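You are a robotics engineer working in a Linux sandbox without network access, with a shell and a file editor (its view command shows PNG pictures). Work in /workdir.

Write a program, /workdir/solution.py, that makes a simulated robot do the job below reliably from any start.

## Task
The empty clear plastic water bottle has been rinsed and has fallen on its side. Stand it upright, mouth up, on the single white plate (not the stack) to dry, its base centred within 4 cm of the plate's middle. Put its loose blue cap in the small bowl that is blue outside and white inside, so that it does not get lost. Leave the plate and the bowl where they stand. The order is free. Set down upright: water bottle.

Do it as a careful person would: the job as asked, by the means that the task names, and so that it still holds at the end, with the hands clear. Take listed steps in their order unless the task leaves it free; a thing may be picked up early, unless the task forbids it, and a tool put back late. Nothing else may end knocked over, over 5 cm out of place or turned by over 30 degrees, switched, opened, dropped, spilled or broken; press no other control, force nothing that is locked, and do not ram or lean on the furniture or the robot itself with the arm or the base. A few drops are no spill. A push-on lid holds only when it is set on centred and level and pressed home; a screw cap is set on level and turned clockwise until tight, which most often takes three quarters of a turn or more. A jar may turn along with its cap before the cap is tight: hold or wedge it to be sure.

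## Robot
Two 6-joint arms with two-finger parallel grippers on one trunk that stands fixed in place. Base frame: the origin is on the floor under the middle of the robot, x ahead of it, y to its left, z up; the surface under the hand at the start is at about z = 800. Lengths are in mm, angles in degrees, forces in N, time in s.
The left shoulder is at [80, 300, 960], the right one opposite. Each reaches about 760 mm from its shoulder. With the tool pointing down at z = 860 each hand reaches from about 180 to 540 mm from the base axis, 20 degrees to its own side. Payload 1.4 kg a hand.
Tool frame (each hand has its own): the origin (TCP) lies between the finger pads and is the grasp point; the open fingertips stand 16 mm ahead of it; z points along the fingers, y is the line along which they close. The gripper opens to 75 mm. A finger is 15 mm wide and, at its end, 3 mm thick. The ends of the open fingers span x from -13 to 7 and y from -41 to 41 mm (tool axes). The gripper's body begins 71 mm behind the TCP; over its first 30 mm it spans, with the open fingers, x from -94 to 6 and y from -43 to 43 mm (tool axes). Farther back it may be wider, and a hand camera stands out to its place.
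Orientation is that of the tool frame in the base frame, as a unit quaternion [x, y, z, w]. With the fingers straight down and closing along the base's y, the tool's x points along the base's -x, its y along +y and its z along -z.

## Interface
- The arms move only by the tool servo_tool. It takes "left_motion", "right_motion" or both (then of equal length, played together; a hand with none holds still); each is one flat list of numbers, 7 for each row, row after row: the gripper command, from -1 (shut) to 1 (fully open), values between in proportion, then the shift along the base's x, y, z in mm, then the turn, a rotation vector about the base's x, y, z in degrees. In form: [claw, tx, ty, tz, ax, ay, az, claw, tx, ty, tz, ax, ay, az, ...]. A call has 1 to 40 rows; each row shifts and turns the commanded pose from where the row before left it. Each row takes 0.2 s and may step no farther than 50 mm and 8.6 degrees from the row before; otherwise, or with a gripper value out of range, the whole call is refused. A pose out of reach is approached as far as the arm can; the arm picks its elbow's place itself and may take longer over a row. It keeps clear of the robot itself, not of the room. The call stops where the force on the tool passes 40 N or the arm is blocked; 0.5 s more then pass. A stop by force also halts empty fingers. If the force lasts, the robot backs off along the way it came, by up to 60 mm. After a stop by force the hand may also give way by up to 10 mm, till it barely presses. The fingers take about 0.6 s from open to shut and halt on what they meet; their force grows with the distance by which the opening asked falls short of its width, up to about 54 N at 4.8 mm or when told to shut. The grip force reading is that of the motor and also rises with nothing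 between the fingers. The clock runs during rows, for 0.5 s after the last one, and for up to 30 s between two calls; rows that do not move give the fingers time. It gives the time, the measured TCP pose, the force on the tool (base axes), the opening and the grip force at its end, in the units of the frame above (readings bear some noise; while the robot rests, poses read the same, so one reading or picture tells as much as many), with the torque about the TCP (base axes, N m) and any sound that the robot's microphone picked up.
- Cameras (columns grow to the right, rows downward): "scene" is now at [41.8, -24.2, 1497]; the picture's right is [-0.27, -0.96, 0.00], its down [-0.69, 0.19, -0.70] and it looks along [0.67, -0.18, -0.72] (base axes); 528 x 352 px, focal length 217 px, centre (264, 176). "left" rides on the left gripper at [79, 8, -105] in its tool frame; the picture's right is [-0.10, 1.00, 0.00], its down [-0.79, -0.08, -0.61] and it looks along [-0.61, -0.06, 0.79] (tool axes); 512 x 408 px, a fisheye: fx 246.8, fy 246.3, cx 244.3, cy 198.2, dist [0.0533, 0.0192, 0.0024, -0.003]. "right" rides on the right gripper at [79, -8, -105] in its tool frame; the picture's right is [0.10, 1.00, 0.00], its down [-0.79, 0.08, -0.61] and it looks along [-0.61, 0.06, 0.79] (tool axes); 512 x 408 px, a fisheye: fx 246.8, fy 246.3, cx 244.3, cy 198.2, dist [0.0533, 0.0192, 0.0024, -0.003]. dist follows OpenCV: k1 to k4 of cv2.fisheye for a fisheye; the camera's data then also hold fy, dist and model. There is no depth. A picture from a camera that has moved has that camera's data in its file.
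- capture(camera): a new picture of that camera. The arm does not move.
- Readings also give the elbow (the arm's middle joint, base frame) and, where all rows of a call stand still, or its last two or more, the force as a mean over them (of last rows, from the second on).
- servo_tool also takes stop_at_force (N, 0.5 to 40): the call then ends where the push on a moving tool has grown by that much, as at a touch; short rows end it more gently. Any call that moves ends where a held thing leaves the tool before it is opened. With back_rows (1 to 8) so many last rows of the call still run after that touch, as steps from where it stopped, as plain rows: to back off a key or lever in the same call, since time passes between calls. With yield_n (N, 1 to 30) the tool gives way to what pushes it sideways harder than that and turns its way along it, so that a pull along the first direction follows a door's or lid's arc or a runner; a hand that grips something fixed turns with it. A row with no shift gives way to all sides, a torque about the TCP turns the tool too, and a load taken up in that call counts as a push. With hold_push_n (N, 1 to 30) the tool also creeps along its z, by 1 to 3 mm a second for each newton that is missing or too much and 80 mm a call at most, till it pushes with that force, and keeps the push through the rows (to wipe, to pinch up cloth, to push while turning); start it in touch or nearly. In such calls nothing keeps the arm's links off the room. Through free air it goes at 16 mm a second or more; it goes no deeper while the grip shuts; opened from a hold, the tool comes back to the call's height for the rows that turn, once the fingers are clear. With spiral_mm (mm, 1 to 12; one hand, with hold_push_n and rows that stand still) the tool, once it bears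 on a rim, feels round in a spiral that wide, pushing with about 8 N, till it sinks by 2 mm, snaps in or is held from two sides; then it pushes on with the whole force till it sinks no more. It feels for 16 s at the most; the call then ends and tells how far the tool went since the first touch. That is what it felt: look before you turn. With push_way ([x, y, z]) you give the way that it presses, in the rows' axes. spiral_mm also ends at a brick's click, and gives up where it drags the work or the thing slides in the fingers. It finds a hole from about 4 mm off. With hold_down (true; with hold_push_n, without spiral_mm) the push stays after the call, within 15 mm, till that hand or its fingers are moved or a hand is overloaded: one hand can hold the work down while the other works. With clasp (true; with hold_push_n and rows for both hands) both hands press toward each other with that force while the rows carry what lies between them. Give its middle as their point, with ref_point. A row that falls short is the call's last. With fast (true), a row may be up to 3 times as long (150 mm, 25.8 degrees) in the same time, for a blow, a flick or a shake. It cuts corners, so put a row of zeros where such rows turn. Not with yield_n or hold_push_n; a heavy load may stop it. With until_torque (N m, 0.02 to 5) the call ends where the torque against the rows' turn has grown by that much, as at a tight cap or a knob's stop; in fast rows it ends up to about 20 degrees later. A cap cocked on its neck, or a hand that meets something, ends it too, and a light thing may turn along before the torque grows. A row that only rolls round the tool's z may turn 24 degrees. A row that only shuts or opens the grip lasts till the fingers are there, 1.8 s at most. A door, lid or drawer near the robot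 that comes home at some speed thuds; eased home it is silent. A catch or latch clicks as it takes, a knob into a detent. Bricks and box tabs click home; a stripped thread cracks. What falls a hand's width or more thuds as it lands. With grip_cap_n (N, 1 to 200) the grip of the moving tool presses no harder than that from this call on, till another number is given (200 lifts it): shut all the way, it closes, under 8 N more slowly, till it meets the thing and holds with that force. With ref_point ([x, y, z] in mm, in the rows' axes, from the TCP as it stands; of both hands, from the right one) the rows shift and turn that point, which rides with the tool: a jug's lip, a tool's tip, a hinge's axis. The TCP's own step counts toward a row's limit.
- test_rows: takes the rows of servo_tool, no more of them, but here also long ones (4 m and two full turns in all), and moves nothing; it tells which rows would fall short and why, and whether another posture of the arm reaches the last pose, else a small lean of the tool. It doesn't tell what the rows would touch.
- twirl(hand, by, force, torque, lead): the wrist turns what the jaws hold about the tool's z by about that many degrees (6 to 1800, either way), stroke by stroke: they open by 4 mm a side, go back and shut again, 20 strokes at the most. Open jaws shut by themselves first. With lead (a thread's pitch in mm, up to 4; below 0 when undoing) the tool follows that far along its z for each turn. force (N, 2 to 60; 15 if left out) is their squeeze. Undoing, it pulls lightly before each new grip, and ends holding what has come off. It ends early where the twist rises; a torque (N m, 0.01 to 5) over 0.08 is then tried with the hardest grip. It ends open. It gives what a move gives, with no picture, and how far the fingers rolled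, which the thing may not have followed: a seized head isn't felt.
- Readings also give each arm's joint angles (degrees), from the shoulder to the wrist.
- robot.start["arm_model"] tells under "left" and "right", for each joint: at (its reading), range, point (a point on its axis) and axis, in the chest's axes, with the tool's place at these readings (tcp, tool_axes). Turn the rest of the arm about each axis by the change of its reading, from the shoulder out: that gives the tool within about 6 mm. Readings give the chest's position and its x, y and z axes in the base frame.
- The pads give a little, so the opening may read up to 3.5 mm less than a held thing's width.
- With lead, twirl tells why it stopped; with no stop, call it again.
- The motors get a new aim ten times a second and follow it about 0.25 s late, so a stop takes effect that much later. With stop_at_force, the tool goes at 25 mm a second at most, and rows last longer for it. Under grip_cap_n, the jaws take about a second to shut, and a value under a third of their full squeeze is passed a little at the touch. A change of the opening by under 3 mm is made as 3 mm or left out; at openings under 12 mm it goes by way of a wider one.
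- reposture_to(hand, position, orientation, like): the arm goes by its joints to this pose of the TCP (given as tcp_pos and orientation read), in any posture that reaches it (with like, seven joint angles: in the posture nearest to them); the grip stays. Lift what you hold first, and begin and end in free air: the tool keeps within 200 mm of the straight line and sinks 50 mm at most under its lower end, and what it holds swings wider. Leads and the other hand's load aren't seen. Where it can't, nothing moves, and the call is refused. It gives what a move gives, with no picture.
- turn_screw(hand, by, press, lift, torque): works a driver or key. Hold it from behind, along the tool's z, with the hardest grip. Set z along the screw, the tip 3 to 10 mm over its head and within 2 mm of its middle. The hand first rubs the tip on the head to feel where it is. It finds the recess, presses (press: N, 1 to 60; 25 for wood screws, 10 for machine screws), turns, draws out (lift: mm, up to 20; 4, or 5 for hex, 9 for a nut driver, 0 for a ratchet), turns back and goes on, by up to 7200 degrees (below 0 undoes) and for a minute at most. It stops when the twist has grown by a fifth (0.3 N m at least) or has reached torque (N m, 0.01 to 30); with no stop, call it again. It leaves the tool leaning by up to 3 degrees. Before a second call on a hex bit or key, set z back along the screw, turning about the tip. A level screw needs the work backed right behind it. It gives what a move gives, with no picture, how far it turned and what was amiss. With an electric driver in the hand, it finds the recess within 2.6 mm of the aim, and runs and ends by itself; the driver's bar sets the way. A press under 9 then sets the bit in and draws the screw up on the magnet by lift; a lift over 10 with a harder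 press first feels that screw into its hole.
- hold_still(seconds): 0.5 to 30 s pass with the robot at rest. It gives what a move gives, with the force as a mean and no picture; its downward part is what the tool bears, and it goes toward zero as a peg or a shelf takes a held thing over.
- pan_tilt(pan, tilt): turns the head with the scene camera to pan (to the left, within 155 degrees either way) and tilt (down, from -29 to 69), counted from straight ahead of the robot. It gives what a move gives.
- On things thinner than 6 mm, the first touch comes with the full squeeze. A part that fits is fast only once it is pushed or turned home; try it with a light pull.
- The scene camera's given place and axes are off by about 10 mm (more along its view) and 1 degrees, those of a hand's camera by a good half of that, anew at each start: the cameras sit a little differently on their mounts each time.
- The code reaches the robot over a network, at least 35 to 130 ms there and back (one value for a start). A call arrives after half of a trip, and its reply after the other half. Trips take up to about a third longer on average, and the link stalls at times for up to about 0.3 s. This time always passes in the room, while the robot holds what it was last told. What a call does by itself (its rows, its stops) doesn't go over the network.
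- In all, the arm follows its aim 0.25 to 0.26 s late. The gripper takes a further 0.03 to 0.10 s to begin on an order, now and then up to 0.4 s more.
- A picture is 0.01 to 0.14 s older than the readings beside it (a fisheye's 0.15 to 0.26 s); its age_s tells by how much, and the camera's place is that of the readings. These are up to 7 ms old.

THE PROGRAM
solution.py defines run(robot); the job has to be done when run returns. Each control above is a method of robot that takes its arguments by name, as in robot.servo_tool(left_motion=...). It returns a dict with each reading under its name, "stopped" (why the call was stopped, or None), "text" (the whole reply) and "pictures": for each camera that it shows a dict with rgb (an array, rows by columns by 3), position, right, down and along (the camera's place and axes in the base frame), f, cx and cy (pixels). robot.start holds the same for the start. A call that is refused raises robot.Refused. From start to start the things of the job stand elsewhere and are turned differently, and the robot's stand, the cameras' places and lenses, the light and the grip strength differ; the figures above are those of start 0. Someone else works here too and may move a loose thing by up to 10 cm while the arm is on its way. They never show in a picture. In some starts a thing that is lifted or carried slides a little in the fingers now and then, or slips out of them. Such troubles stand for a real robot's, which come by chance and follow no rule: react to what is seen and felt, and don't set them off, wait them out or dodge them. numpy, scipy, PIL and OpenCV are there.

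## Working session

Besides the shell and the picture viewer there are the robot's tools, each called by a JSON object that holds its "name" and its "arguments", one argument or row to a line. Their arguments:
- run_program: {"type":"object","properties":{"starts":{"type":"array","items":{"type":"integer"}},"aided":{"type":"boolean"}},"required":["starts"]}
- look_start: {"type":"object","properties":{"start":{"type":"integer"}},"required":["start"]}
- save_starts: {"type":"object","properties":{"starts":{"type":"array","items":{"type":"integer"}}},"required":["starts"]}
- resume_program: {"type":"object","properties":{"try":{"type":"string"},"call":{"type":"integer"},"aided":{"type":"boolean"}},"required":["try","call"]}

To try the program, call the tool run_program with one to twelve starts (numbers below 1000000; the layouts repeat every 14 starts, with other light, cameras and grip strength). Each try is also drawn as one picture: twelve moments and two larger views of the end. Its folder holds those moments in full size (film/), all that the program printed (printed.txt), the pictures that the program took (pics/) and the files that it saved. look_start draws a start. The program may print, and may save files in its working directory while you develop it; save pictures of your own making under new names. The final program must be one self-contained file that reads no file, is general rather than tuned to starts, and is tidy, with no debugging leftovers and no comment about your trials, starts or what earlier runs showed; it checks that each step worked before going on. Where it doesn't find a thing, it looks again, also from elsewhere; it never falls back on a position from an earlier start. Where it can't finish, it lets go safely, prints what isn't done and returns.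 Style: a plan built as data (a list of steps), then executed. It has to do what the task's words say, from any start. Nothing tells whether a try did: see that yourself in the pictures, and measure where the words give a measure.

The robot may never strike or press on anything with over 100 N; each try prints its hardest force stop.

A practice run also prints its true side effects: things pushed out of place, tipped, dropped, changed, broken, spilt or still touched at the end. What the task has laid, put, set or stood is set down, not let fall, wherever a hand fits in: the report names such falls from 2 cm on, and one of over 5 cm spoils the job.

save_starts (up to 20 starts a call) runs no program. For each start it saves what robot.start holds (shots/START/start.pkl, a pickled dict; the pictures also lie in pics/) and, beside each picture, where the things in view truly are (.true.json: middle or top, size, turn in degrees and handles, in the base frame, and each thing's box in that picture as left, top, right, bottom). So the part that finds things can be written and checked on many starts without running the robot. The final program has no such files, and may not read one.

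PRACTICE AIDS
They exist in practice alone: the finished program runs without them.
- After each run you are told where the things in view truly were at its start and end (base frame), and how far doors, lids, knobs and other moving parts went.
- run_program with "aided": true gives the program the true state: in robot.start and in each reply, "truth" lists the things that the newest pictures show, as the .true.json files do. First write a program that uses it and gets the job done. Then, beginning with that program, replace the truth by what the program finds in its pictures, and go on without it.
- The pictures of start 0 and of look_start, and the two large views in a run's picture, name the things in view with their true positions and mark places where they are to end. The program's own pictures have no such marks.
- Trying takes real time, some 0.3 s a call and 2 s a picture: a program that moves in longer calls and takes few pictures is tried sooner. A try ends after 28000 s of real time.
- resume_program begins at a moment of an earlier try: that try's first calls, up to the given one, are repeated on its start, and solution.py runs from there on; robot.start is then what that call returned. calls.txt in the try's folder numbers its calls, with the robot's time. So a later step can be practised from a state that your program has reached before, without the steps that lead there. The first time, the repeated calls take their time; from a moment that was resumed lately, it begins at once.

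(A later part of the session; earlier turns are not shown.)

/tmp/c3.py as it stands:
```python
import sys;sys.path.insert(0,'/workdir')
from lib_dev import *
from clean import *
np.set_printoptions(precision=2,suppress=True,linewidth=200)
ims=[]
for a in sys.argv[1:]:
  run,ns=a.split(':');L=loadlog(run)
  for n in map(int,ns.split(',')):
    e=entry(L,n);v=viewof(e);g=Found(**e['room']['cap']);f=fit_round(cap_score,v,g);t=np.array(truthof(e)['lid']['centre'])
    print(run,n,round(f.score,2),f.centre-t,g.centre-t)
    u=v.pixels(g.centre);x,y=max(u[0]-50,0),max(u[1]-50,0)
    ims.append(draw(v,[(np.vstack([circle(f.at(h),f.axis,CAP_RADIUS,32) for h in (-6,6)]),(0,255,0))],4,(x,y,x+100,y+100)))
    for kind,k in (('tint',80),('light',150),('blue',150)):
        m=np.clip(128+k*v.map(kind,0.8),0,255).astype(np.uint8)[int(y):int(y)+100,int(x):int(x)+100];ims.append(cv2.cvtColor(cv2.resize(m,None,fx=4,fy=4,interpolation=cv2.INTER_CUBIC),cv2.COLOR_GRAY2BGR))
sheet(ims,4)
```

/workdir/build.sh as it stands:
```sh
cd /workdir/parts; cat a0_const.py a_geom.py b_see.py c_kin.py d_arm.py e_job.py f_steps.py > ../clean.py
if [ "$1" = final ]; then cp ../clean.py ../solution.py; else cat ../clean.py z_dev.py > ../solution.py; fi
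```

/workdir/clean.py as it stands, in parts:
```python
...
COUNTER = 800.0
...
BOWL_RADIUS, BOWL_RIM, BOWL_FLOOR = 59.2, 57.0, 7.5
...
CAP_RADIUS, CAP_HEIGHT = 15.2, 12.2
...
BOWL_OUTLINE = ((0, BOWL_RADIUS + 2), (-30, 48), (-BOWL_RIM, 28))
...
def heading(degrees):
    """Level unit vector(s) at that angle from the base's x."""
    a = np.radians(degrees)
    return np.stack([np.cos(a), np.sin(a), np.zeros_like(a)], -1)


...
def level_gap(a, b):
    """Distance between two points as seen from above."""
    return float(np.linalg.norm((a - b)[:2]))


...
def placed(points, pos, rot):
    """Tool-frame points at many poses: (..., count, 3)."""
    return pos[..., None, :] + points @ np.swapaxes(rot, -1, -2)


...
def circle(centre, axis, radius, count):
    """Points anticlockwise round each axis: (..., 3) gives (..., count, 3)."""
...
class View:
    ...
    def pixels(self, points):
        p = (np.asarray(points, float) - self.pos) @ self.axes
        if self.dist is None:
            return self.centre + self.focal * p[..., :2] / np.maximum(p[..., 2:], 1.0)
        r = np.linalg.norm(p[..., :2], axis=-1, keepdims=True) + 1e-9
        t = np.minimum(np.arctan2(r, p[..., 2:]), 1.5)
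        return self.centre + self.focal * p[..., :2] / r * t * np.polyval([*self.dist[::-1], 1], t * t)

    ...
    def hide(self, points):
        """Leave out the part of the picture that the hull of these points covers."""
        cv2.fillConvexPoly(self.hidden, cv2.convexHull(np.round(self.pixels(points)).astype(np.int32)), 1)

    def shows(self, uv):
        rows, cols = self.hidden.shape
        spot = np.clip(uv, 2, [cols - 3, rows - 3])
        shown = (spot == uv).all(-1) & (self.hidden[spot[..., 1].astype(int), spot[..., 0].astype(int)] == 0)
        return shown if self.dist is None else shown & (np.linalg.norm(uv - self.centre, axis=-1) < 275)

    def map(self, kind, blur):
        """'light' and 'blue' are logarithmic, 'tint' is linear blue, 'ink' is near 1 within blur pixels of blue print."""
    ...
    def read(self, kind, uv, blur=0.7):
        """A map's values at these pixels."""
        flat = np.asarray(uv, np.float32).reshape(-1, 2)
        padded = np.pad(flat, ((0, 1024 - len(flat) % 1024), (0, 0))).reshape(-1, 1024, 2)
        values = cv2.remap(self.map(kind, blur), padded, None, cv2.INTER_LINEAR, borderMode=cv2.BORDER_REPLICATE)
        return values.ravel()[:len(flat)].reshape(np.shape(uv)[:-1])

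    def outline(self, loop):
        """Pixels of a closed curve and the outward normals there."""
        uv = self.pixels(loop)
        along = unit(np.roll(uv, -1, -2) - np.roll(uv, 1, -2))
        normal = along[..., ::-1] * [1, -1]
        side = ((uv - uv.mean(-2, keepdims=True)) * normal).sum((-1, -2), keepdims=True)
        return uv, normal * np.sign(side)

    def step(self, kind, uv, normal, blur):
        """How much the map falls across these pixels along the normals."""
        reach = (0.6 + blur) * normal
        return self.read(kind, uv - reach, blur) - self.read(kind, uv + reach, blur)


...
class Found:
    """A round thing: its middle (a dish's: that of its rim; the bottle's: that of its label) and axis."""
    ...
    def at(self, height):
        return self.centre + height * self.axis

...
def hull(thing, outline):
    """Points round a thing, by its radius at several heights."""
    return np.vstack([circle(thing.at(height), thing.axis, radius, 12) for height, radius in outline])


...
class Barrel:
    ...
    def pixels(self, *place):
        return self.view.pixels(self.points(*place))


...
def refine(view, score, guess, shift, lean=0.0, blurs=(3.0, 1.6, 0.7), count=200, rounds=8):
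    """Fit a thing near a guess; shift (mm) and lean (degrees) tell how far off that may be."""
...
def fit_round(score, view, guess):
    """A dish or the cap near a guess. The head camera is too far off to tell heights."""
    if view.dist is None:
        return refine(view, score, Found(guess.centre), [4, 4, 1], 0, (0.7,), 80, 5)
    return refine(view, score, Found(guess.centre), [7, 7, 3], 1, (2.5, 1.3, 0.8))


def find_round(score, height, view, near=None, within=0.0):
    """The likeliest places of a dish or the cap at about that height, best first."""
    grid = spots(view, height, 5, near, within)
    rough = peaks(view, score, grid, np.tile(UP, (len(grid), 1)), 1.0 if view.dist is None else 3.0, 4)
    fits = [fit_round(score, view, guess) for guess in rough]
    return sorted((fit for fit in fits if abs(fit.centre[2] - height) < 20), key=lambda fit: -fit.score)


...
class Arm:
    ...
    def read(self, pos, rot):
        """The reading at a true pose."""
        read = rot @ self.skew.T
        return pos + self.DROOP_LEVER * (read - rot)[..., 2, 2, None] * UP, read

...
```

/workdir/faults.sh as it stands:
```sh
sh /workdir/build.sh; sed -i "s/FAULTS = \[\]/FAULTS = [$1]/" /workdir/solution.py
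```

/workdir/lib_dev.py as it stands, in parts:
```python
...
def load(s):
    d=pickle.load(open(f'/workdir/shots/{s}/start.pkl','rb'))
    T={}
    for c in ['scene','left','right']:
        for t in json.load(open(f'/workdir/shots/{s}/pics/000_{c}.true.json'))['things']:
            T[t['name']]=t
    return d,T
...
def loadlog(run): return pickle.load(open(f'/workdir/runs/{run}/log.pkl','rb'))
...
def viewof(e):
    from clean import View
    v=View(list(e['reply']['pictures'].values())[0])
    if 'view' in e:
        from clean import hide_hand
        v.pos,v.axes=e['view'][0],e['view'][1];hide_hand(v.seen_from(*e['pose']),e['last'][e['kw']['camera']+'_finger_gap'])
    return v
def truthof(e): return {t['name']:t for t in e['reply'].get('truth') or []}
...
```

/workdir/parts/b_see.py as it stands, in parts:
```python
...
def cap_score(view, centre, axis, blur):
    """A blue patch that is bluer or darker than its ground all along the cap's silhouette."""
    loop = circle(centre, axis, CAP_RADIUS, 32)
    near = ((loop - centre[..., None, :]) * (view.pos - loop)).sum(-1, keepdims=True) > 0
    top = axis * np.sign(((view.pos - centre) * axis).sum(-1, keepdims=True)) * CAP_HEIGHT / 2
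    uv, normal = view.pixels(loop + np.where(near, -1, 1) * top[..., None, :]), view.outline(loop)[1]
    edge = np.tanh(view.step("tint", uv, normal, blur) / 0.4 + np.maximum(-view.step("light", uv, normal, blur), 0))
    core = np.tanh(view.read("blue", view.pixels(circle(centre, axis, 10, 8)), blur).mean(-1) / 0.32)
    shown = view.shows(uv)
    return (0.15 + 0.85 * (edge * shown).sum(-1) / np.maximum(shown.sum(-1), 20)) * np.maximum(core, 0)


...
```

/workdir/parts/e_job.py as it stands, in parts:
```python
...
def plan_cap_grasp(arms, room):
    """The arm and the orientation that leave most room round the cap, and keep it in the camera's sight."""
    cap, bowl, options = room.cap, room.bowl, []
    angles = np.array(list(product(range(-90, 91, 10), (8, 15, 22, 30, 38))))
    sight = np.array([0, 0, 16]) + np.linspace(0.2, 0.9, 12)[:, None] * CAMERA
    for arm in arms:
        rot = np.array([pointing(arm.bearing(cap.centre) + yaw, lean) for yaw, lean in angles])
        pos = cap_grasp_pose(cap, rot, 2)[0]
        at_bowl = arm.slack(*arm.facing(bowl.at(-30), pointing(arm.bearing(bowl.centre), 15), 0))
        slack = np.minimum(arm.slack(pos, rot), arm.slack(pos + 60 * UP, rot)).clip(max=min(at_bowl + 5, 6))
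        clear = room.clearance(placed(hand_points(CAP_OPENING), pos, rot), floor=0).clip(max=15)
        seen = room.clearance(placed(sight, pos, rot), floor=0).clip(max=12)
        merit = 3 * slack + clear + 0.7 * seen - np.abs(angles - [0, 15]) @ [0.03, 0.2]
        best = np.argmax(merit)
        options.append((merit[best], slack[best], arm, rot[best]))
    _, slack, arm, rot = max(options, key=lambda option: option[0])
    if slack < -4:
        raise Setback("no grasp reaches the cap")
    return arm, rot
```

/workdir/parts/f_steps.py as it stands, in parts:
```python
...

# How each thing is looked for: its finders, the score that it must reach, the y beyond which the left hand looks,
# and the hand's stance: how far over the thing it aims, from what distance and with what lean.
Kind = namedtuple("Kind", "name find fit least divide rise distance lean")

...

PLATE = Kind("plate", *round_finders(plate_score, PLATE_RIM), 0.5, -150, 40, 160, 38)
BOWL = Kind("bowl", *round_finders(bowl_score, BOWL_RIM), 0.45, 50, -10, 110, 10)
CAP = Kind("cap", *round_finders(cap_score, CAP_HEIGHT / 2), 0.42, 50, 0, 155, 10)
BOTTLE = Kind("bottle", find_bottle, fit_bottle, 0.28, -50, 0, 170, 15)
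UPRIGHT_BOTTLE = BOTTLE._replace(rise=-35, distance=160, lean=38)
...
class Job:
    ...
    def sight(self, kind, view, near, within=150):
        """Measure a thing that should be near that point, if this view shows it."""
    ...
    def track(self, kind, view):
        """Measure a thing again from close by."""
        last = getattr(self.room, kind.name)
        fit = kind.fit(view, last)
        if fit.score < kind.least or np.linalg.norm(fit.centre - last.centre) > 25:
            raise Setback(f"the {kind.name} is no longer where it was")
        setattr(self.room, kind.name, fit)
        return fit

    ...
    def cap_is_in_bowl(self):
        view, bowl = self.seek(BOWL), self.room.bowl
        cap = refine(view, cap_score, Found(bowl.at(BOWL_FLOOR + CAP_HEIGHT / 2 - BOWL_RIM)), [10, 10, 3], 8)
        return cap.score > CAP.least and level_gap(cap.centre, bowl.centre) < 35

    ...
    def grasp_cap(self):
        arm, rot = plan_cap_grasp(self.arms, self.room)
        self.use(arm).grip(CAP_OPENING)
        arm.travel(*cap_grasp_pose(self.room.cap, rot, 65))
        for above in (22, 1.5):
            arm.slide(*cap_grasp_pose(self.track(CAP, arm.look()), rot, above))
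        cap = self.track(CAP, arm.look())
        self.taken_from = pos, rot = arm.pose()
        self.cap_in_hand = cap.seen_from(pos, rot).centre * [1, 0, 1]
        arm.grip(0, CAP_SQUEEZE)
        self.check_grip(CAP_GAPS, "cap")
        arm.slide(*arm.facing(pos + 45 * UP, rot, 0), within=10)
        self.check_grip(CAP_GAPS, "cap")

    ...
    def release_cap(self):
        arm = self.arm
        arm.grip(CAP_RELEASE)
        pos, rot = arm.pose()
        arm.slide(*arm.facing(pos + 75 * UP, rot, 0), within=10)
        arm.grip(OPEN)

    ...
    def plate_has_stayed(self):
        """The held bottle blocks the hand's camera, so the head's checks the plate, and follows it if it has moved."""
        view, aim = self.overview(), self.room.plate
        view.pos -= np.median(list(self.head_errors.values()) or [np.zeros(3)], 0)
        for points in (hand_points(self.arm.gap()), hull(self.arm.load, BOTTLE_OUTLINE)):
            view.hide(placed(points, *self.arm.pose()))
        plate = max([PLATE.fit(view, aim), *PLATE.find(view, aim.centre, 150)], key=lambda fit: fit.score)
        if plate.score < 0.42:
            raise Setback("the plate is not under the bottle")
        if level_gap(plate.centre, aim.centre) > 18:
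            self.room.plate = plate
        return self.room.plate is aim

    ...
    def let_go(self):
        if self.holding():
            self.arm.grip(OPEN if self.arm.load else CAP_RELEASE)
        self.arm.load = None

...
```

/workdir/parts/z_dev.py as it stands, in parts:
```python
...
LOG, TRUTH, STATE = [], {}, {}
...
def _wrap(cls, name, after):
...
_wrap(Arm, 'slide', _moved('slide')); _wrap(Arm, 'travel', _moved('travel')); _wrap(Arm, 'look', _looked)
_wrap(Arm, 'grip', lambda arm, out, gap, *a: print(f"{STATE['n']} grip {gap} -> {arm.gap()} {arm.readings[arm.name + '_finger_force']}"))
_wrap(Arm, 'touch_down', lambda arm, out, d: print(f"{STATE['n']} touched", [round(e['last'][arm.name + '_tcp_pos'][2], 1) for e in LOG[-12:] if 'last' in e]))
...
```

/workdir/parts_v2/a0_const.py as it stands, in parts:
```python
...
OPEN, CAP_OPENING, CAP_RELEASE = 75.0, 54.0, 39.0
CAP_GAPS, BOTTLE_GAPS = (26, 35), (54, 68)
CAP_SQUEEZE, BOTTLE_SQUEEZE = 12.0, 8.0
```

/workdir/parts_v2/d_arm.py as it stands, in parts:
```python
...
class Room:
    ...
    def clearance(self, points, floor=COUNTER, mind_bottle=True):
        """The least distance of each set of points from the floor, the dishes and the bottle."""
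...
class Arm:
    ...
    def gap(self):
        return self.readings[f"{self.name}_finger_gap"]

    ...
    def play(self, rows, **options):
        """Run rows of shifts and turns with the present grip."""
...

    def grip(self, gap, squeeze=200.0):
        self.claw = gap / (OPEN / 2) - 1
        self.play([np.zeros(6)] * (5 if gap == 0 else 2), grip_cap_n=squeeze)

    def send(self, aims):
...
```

View /tmp/m.png

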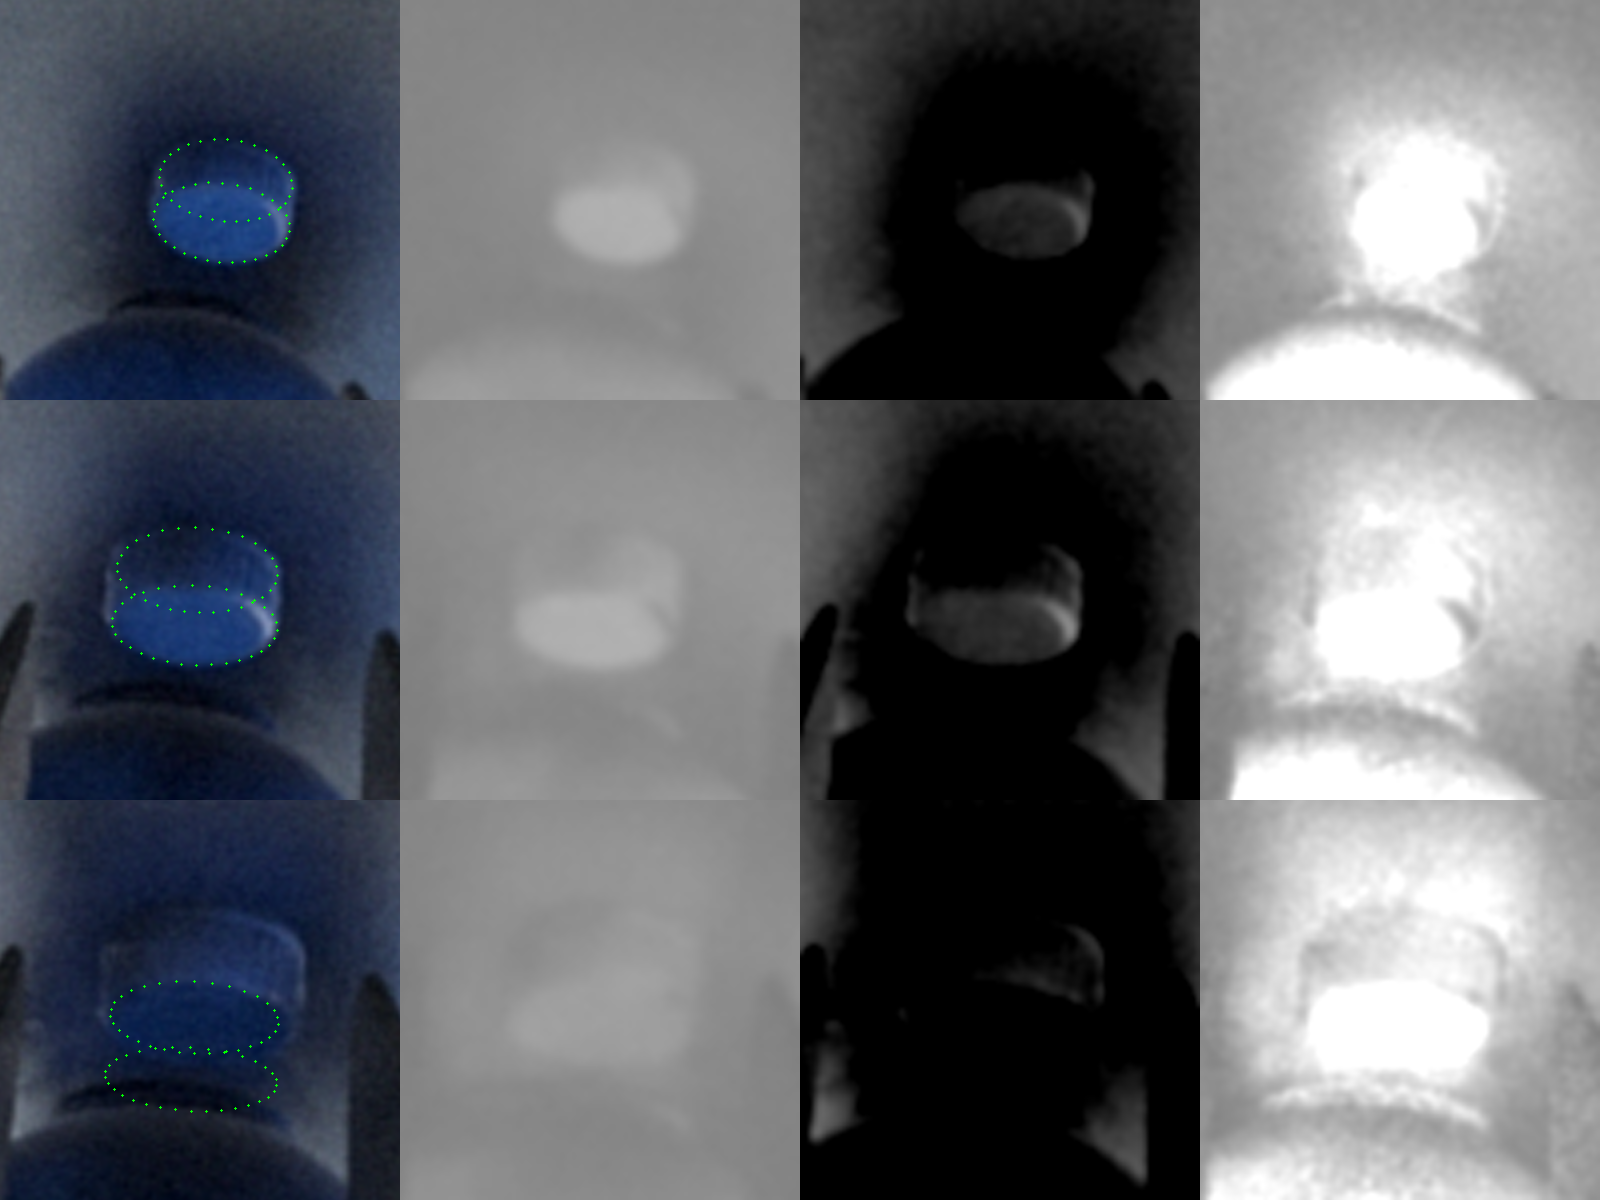

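```bash
cd /workdir && cat > /tmp/evcap.py <<'E'
import sys,glob,os;os.environ['OMP_NUM_THREADS']='1';sys.path.insert(0,'/workdir')
from lib_dev import *
import clean
from clean import *
from multiprocessing import Pool
cv2.setNumThreads(1)
np.set_printoptions(precision=2,suppress=True,linewidth=200)
if not os.path.exists('/tmp/capset.pkl') or 'new' in sys.argv:
    S=[]
    for path in sorted(glob.glob('/workdir/runs/0*/log.pkl')):
        run=path.split('/')[-2]
        if int(run[:3])<8: continue
        for e in loadlog(run):
            if 'view' in e and 'lid' in truthof(e) and ('grasp_cap' in e['tag'] or 'find_cap' in e['tag'] or 'cap_is' in e['tag']):
                S.append(dict(run=run,n=e['n'],tag=e['tag'],reply=dict(pictures=e['reply']['pictures']),view=e['view'][:2],pose=e['pose'],last=e['last'],kw=e['kw'],truth=truthof(e),room=e['room']))
    pickle.dump(S,open('/tmp/capset.pkl','wb'))
S=pickle.load(open('/tmp/capset.pkl','rb'))
def make(w):
  def cap_score(view, centre, axis, blur):
    loop = circle(centre, axis, CAP_RADIUS, 32)
    near = ((loop - centre[..., None, :]) * (view.pos - loop)).sum(-1, keepdims=True) > 0
    top = axis * np.sign(((view.pos - centre) * axis).sum(-1, keepdims=True)) * CAP_HEIGHT / 2
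    uv, normal = view.pixels(loop + np.where(near, -1, 1) * top[..., None, :]), view.outline(loop)[1]
    l=view.step("light", uv, normal, blur)
    edge = np.tanh(view.step("tint", uv, normal, blur) / 0.4 + np.maximum(-l, w*l))
    core = np.tanh(view.read("blue", view.pixels(circle(centre, axis, 10, 8)), blur).mean(-1) / 0.32)
    shown = view.shows(uv)
    return (0.15 + 0.85 * (edge * shown).sum(-1) / np.maximum(shown.sum(-1), 20)) * np.maximum(core, 0)
  return cap_score
def job(a):
    i,w=a;e=S[i];v=viewof(e);t=np.array(e['truth']['lid']['centre']);sc=make(w)
    if 'grasp_cap' in e['tag']:
        g=Found(**e['room']['cap']);f=fit_round(sc,v,g)
        # also the score where there is no cap
        no=max(fit_round(sc,v,Found(g.centre+45*heading(h))).score if np.linalg.norm(fit_round(sc,v,Found(g.centre+45*heading(h))).centre-f.centre)>20 else 0 for h in (0,90,180,270))
        return 'track',e['run'],e['n'],f.score,np.linalg.norm((f.centre-g.centre)[:2]),(f.centre-t)[2],no
    if 'find_cap' in e['tag']:
        v.hide(hull(Found(**e['room']['bowl']),BOWL_OUTLINE));fs=find_round(sc,COUNTER+6,v,t,150);f=fs[0]
        return 'find',e['run'],e['n'],f.score,np.linalg.norm((f.centre-t)[:2]),(f.centre-t)[2],max([x.score for x in fs if level_gap(x.centre,t)>25]+[0])
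    return None,
if __name__=='__main__':
  for w in (0,0.7):
    with Pool(2) as p: R=p.map(job,[(i,w) for i in range(len(S))])
    for k in ('find','track'):
        r=[x for x in R if x[0]==k];a=np.array([x[3:] for x in r])
        print(w,k,len(r),'score',np.quantile(a[:,0],[0,.05,.15,.5]),'xy',np.quantile(a[:,1],[.5,.9,1]),'z',a[:,2].mean().round(1),a[:,2].std().round(1),'false',np.sort(a[:,3])[-5:])
        print('    ',[(x[1][4:],x[2],round(x[3],2)) for x in r if x[3]<0.55])
E
time python3 /tmp/evcap.py new
```

```text
0 find 51 score [0.69 0.71 0.72 0.75] xy [2.92 5.2  7.79] z -1.7 0.8 false [0.32 0.32 0.32 0.33 0.35]
     []
0 track 146 score [0.   0.42 0.55 0.7 ] xy [ 1.31  3.48 18.57] z -2.8 3.5 false [0.41 0.43 0.43 0.44 0.47]
     [('start0', 15, 0.0), ('start0', 32, 0.0), ('start0', 46, 0.0), ('start20', 11, 0.54), ('start28', 15, 0.46), ('start30', 14, 0.53), ('start30', 16, 0.44), ('start41', 16, 0.5), ('start42', 15, 0.53), ('start49', 31, 0.46), ('start49', 33, 0.41), ('start49', 45, 0.5), ('start49', 48, 0.44), ('start49', 52, 0.36), ('start49', 65, 0.49), ('start49', 68, 0.42), ('start49', 71, 0.32), ('start49', 118, 0.46), ('start49', 121, 0.42), ('start49', 124, 0.33), ('start49', 136, 0.46), ('start49', 138, 0.38)]
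0.7 find 51 score [0.7  0.72 0.73 0.77] xy [2.88 5.11 7.97] z -1.6 0.8 false [0.41 0.41 0.42 0.44 0.45]
     []
0.7 track 146 score [0.   0.51 0.62 0.72] xy [1.2  3.46 4.82] z -2.7 3.5 false [0.34 0.36 0.38 0.4  0.45]
     [('start0', 15, 0.0), ('start0', 32, 0.0), ('start0', 46, 0.0), ('start20', 11, 0.54), ('start28', 15, 0.54), ('start30', 14, 0.53), ('start30', 16, 0.45), ('start41', 16, 0.51), ('start49', 52, 0.36), ('start49', 71, 0.42), ('start49', 124, 0.39), ('start49', 138, 0.51)]
real	1m21.450s
user	2m39.562s
sys	0m0.429s
```

```bash
cd /workdir && python3 /tmp/c3.py 010_start30:16 010_start28:15 012_start41:16 009_start20:11
```

```text
010_start30 16 0.44 [ 2.46  1.18 -2.62] [ 1.65  0.48 -1.95]
010_start28 15 0.46 [ 3.09 -8.43 -6.32] [ 2.63 -6.91 -3.73]
012_start41 16 0.5 [ 1.84  2.78 -3.93] [ 1.9   3.29 -3.55]
009_start20 11 0.54 [2.44 0.9  0.01] [-0.35  1.41 -2.42]
```

View /tmp/m.png

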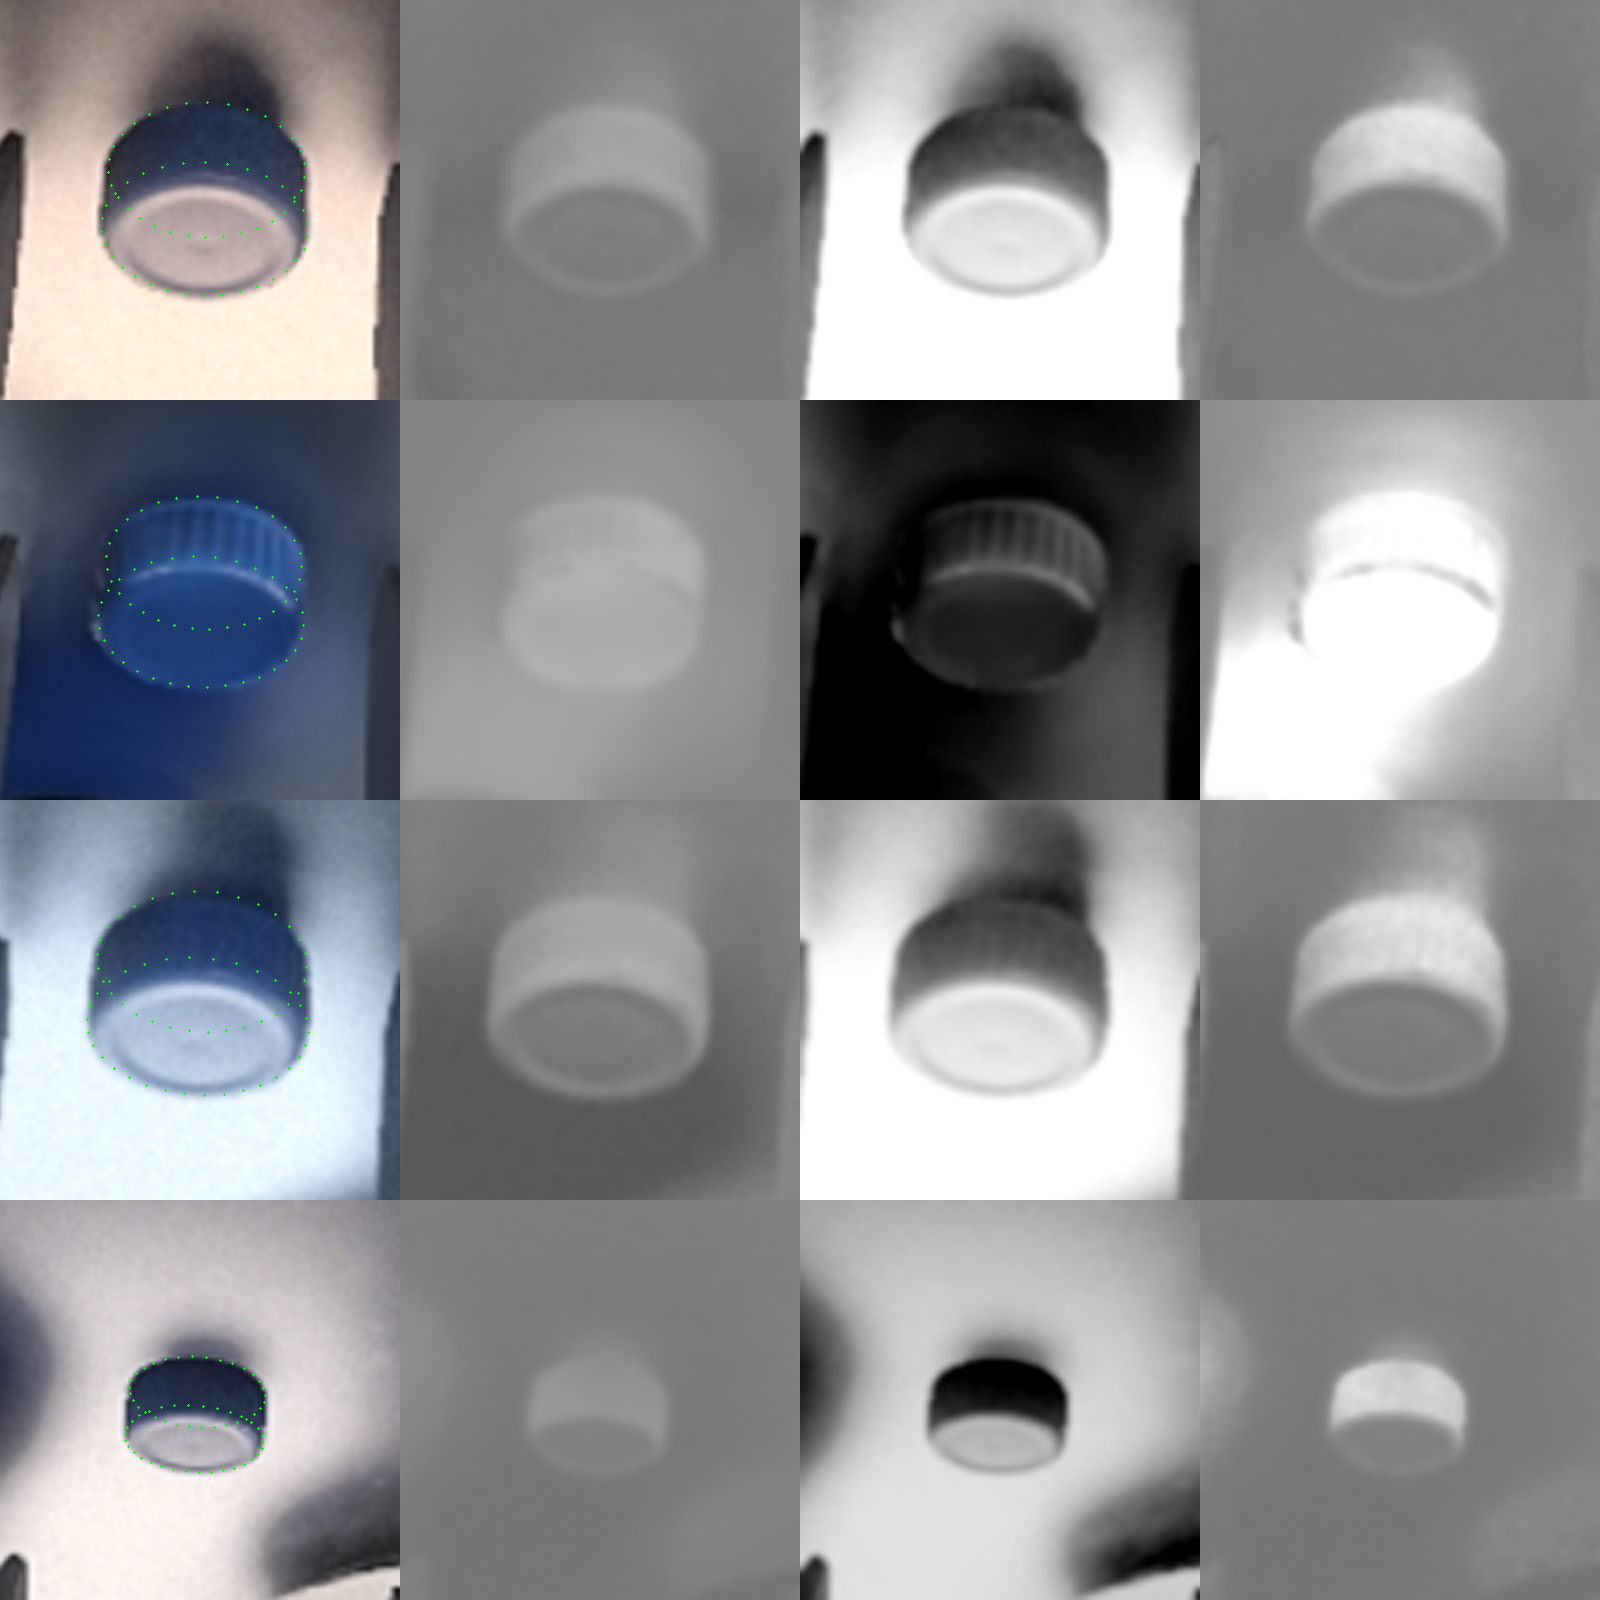

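```bash
cd /workdir && python3 - <<'E'
s=open('/tmp/evcap.py').read()
s=s.replace("def make(w):","def make(w):\n  w,q=w")
s=s.replace("""core = np.tanh(view.read("blue", view.pixels(circle(centre, axis, 10, 8)), blur).mean(-1) / 0.32)""","""core = np.tanh(np.sort(view.read("blue", view.pixels(circle(centre, axis, 10, 8)), blur))[...,q:].mean(-1) / 0.32)""")
s=s.replace("    return None,","""    b=Found(np.array(e['truth']['rice bowl']['centre'])+[0,0,28]) if 'rice bowl' in e['truth'] else None
    if not b: return None,
    fs=find_round(bowl_score,COUNTER+BOWL_RIM,v,b.centre,60)
    if not fs: return None,
    b=fs[0];f=refine(v,sc,Found(b.at(BOWL_FLOOR + CAP_HEIGHT / 2 - BOWL_RIM)), [10, 10, 3], 8)
    return ('in' if level_gap(t,b.centre)<40 else 'out'),e['run'],e['n'],f.score,level_gap(f.centre,b.centre),(f.centre-t)[2],f.score""")
s=s.replace("for w in (0,0.7):","for w in ((0.7,0),(0.7,3)):").replace("('find','track')","('find','track','in','out')").replace("if x[3]<0.55]","if x[3]<0.55 and k!='out']")
open('/tmp/evcap.py','w').write(s)
E
time python3 /tmp/evcap.py
```

```text
(0.7, 0) find 51 score [0.7  0.72 0.73 0.77] xy [2.88 5.11 7.97] z -1.6 0.8 false [0.41 0.41 0.42 0.44 0.45]
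     []
(0.7, 0) track 146 score [0.   0.51 0.62 0.72] xy [1.2  3.46 4.82] z -2.7 3.5 false [0.34 0.36 0.38 0.4  0.45]
     [('start0', 15, 0.0), ('start0', 32, 0.0), ('start0', 46, 0.0), ('start20', 11, 0.54), ('start28', 15, 0.54), ('start30', 14, 0.53), ('start30', 16, 0.45), ('start41', 16, 0.51), ('start49', 52, 0.36), ('start49', 71, 0.42), ('start49', 124, 0.39), ('start49', 138, 0.51)]
(0.7, 0) in 58 score [0.65 0.71 0.74 0.79] xy [ 2.17  5.15 11.23] z -2.9 1.4 false [0.85 0.85 0.86 0.87 0.88]
     []
(0.7, 0) out 51 score [0. 0. 0. 0.] xy [0.55 1.28 1.62] z 7.4 2.1 false [0. 0. 0. 0. 0.]
     []
(0.7, 3) find 51 score [0.71 0.72 0.74 0.78] xy [3.01 5.2  7.86] z -1.7 0.9 false [0.45 0.45 0.45 0.45 0.47]
     []
(0.7, 3) track 146 score [0.   0.54 0.66 0.75] xy [ 1.24  3.49 18.24] z -2.7 3.4 false [0.34 0.37 0.39 0.4  0.45]
     [('start0', 15, 0.0), ('start0', 32, 0.0), ('start0', 46, 0.08), ('start28', 15, 0.54), ('start49', 52, 0.36), ('start49', 71, 0.42), ('start49', 124, 0.39), ('start49', 138, 0.51)]
(0.7, 3) in 58 score [0.65 0.72 0.75 0.8 ] xy [ 2.19  5.   11.19] z -2.9 1.4 false [0.86 0.86 0.87 0.88 0.89]
     []
(0.7, 3) out 51 score [0. 0. 0. 0.] xy [0.55 1.28 1.62] z 7.4 2.1 false [0. 0. 0. 0. 0.]
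     []
real	2m18.243s
user	4m24.938s
sys	0m4.838s
```

```bash
cd /workdir && cp -r parts parts_v3 && python3 - <<'E'
def sub(p,a,b):
    s=open('parts/'+p).read();assert s.count(a)==1,(p,a,s.count(a));open('parts/'+p,'w').write(s.replace(a,b))
sub('b_see.py','''    """A blue patch that is bluer or darker than its ground all along the cap's silhouette."""''','''    """A blue patch, perhaps with glare on a part of it, that stands out all along the cap's silhouette."""''')
sub('b_see.py','''    edge = np.tanh(view.step("tint", uv, normal, blur) / 0.4 + np.maximum(-view.step("light", uv, normal, blur), 0))
    core = np.tanh(view.read("blue", view.pixels(circle(centre, axis, 10, 8)), blur).mean(-1) / 0.32)
''','''    light = view.step("light", uv, normal, blur)
    edge = np.tanh(view.step("tint", uv, normal, blur) / 0.4 + np.maximum(-light, 0.7 * light))
    core = np.tanh(np.sort(view.read("blue", view.pixels(circle(centre, axis, 10, 8)), blur))[..., 3:].mean(-1) / 0.32)
''')
sub('a0_const.py','CAP_GAPS, BOTTLE_GAPS = (26, 35), (54, 68)','CAP_GAPS, BOTTLE_GAPS = (9, 35), (54, 68)')
sub('e_job.py','''    """The arm and the orientation that leave most room round the cap, and keep it in the camera's sight."""''','''    """The arm and the orientation that leave most room round the cap, and show it with no dish mirrored round it."""''')
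sub('e_job.py','''        seen = room.clearance(placed(sight, pos, rot), floor=0).clip(max=12)
''','''        line = placed(sight, pos, rot)
        mirrored = cap.centre + (cap.centre - line) * [1, 1, -1]
        seen = room.clearance(np.concatenate([line, mirrored], 1), floor=0).clip(max=12)
''')
sub('d_arm.py','''    def grip(self, gap, squeeze=200.0):
        self.claw = gap / (OPEN / 2) - 1
        self.play([np.zeros(6)] * (5 if gap == 0 else 2), grip_cap_n=squeeze)
''','''    def open(self, gap=OPEN):
        self.claw = gap / (OPEN / 2) - 1
        self.play([np.zeros(6)] * 2)

    def shut(self, squeeze):
        self.claw = -1
        self.play([np.zeros(6)] * 5, grip_cap_n=squeeze)
''')
s=open('parts/f_steps.py').read()
s=s.replace('grip(0, ','shut(').replace('.grip(OPEN)','.open()').replace('.grip(CAP_','.open(CAP_')
s=s.replace('self.arm.grip(OPEN if self.arm.load else CAP_RELEASE)','self.arm.open(OPEN if self.arm.load or self.arm.gap() > CAP_GAPS[1] else CAP_RELEASE)')
s=s.replace('''# How each thing is looked for: its finders, the score that it must reach, the y beyond which the left hand looks,
# and the hand's stance: how far over the thing it aims, from what distance and with what lean.
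Kind = namedtuple("Kind", "name find fit least divide rise distance lean")''','''# How each thing is looked for: its finders, the scores that it must reach to be found and to be followed, the y beyond
# which the left hand looks, and the hand's stance: how far over the thing it aims, from what distance, with what lean.
Kind = namedtuple("Kind", "name find fit least keep divide rise distance lean")''')
s=s.replace('PLATE_RIM), 0.5, -150','PLATE_RIM), 0.5, 0.42, -150').replace('BOWL_RIM), 0.45, 50','BOWL_RIM), 0.45, 0.45, 50').replace('CAP_HEIGHT / 2), 0.42, 50','CAP_HEIGHT / 2), 0.52, 0.35, 50').replace('fit_bottle, 0.28, -50','fit_bottle, 0.28, 0.25, -50')
s=s.replace('if fit.score < kind.least or np.linalg','if fit.score < kind.keep or np.linalg').replace('if plate.score < 0.42:','if plate.score < PLATE.keep:').replace('return cap.score > CAP.least and','return cap.score > CAP.keep and')
open('parts/f_steps.py','w').write(s)
s=open('parts/z_dev.py').read()
s=s.replace("""_wrap(Arm, 'grip', lambda arm, out, gap, *a: print(f"{STATE['n']} grip {gap} -> {arm.gap()} {arm.readings[arm.name + '_finger_force']}"))""","""for _n in ('open', 'shut'): _wrap(Arm, _n, lambda arm, out, *a: print(f"{STATE['n']} grip {arm.claw:.2f} -> {arm.gap()} {arm.readings[arm.name + '_finger_force']}"))""")
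open('parts/z_dev.py','w').write(s)
E
grep -n "grip(" parts/[a-f]*.py; sh faults.sh "'drop:turn_bottle:0.2:1','drop:turn_bottle:0.2:1','drop:turn_bottle:0.7:1','drop:carry_cap:0.3:0.8'" && python3 -c "import solution"
```

```text
parts/f_steps.py:102:    def check_grip(self, gaps, name):
parts/f_steps.py:128:        self.check_grip(CAP_GAPS, "cap")
parts/f_steps.py:130:        self.check_grip(CAP_GAPS, "cap")
parts/f_steps.py:142:            self.check_grip(CAP_GAPS, "cap")
parts/f_steps.py:151:        self.check_grip(CAP_GAPS, "cap")
parts/f_steps.py:194:        self.check_grip(BOTTLE_GAPS, "bottle")
parts/f_steps.py:201:        self.check_grip(BOTTLE_GAPS, "bottle")
```

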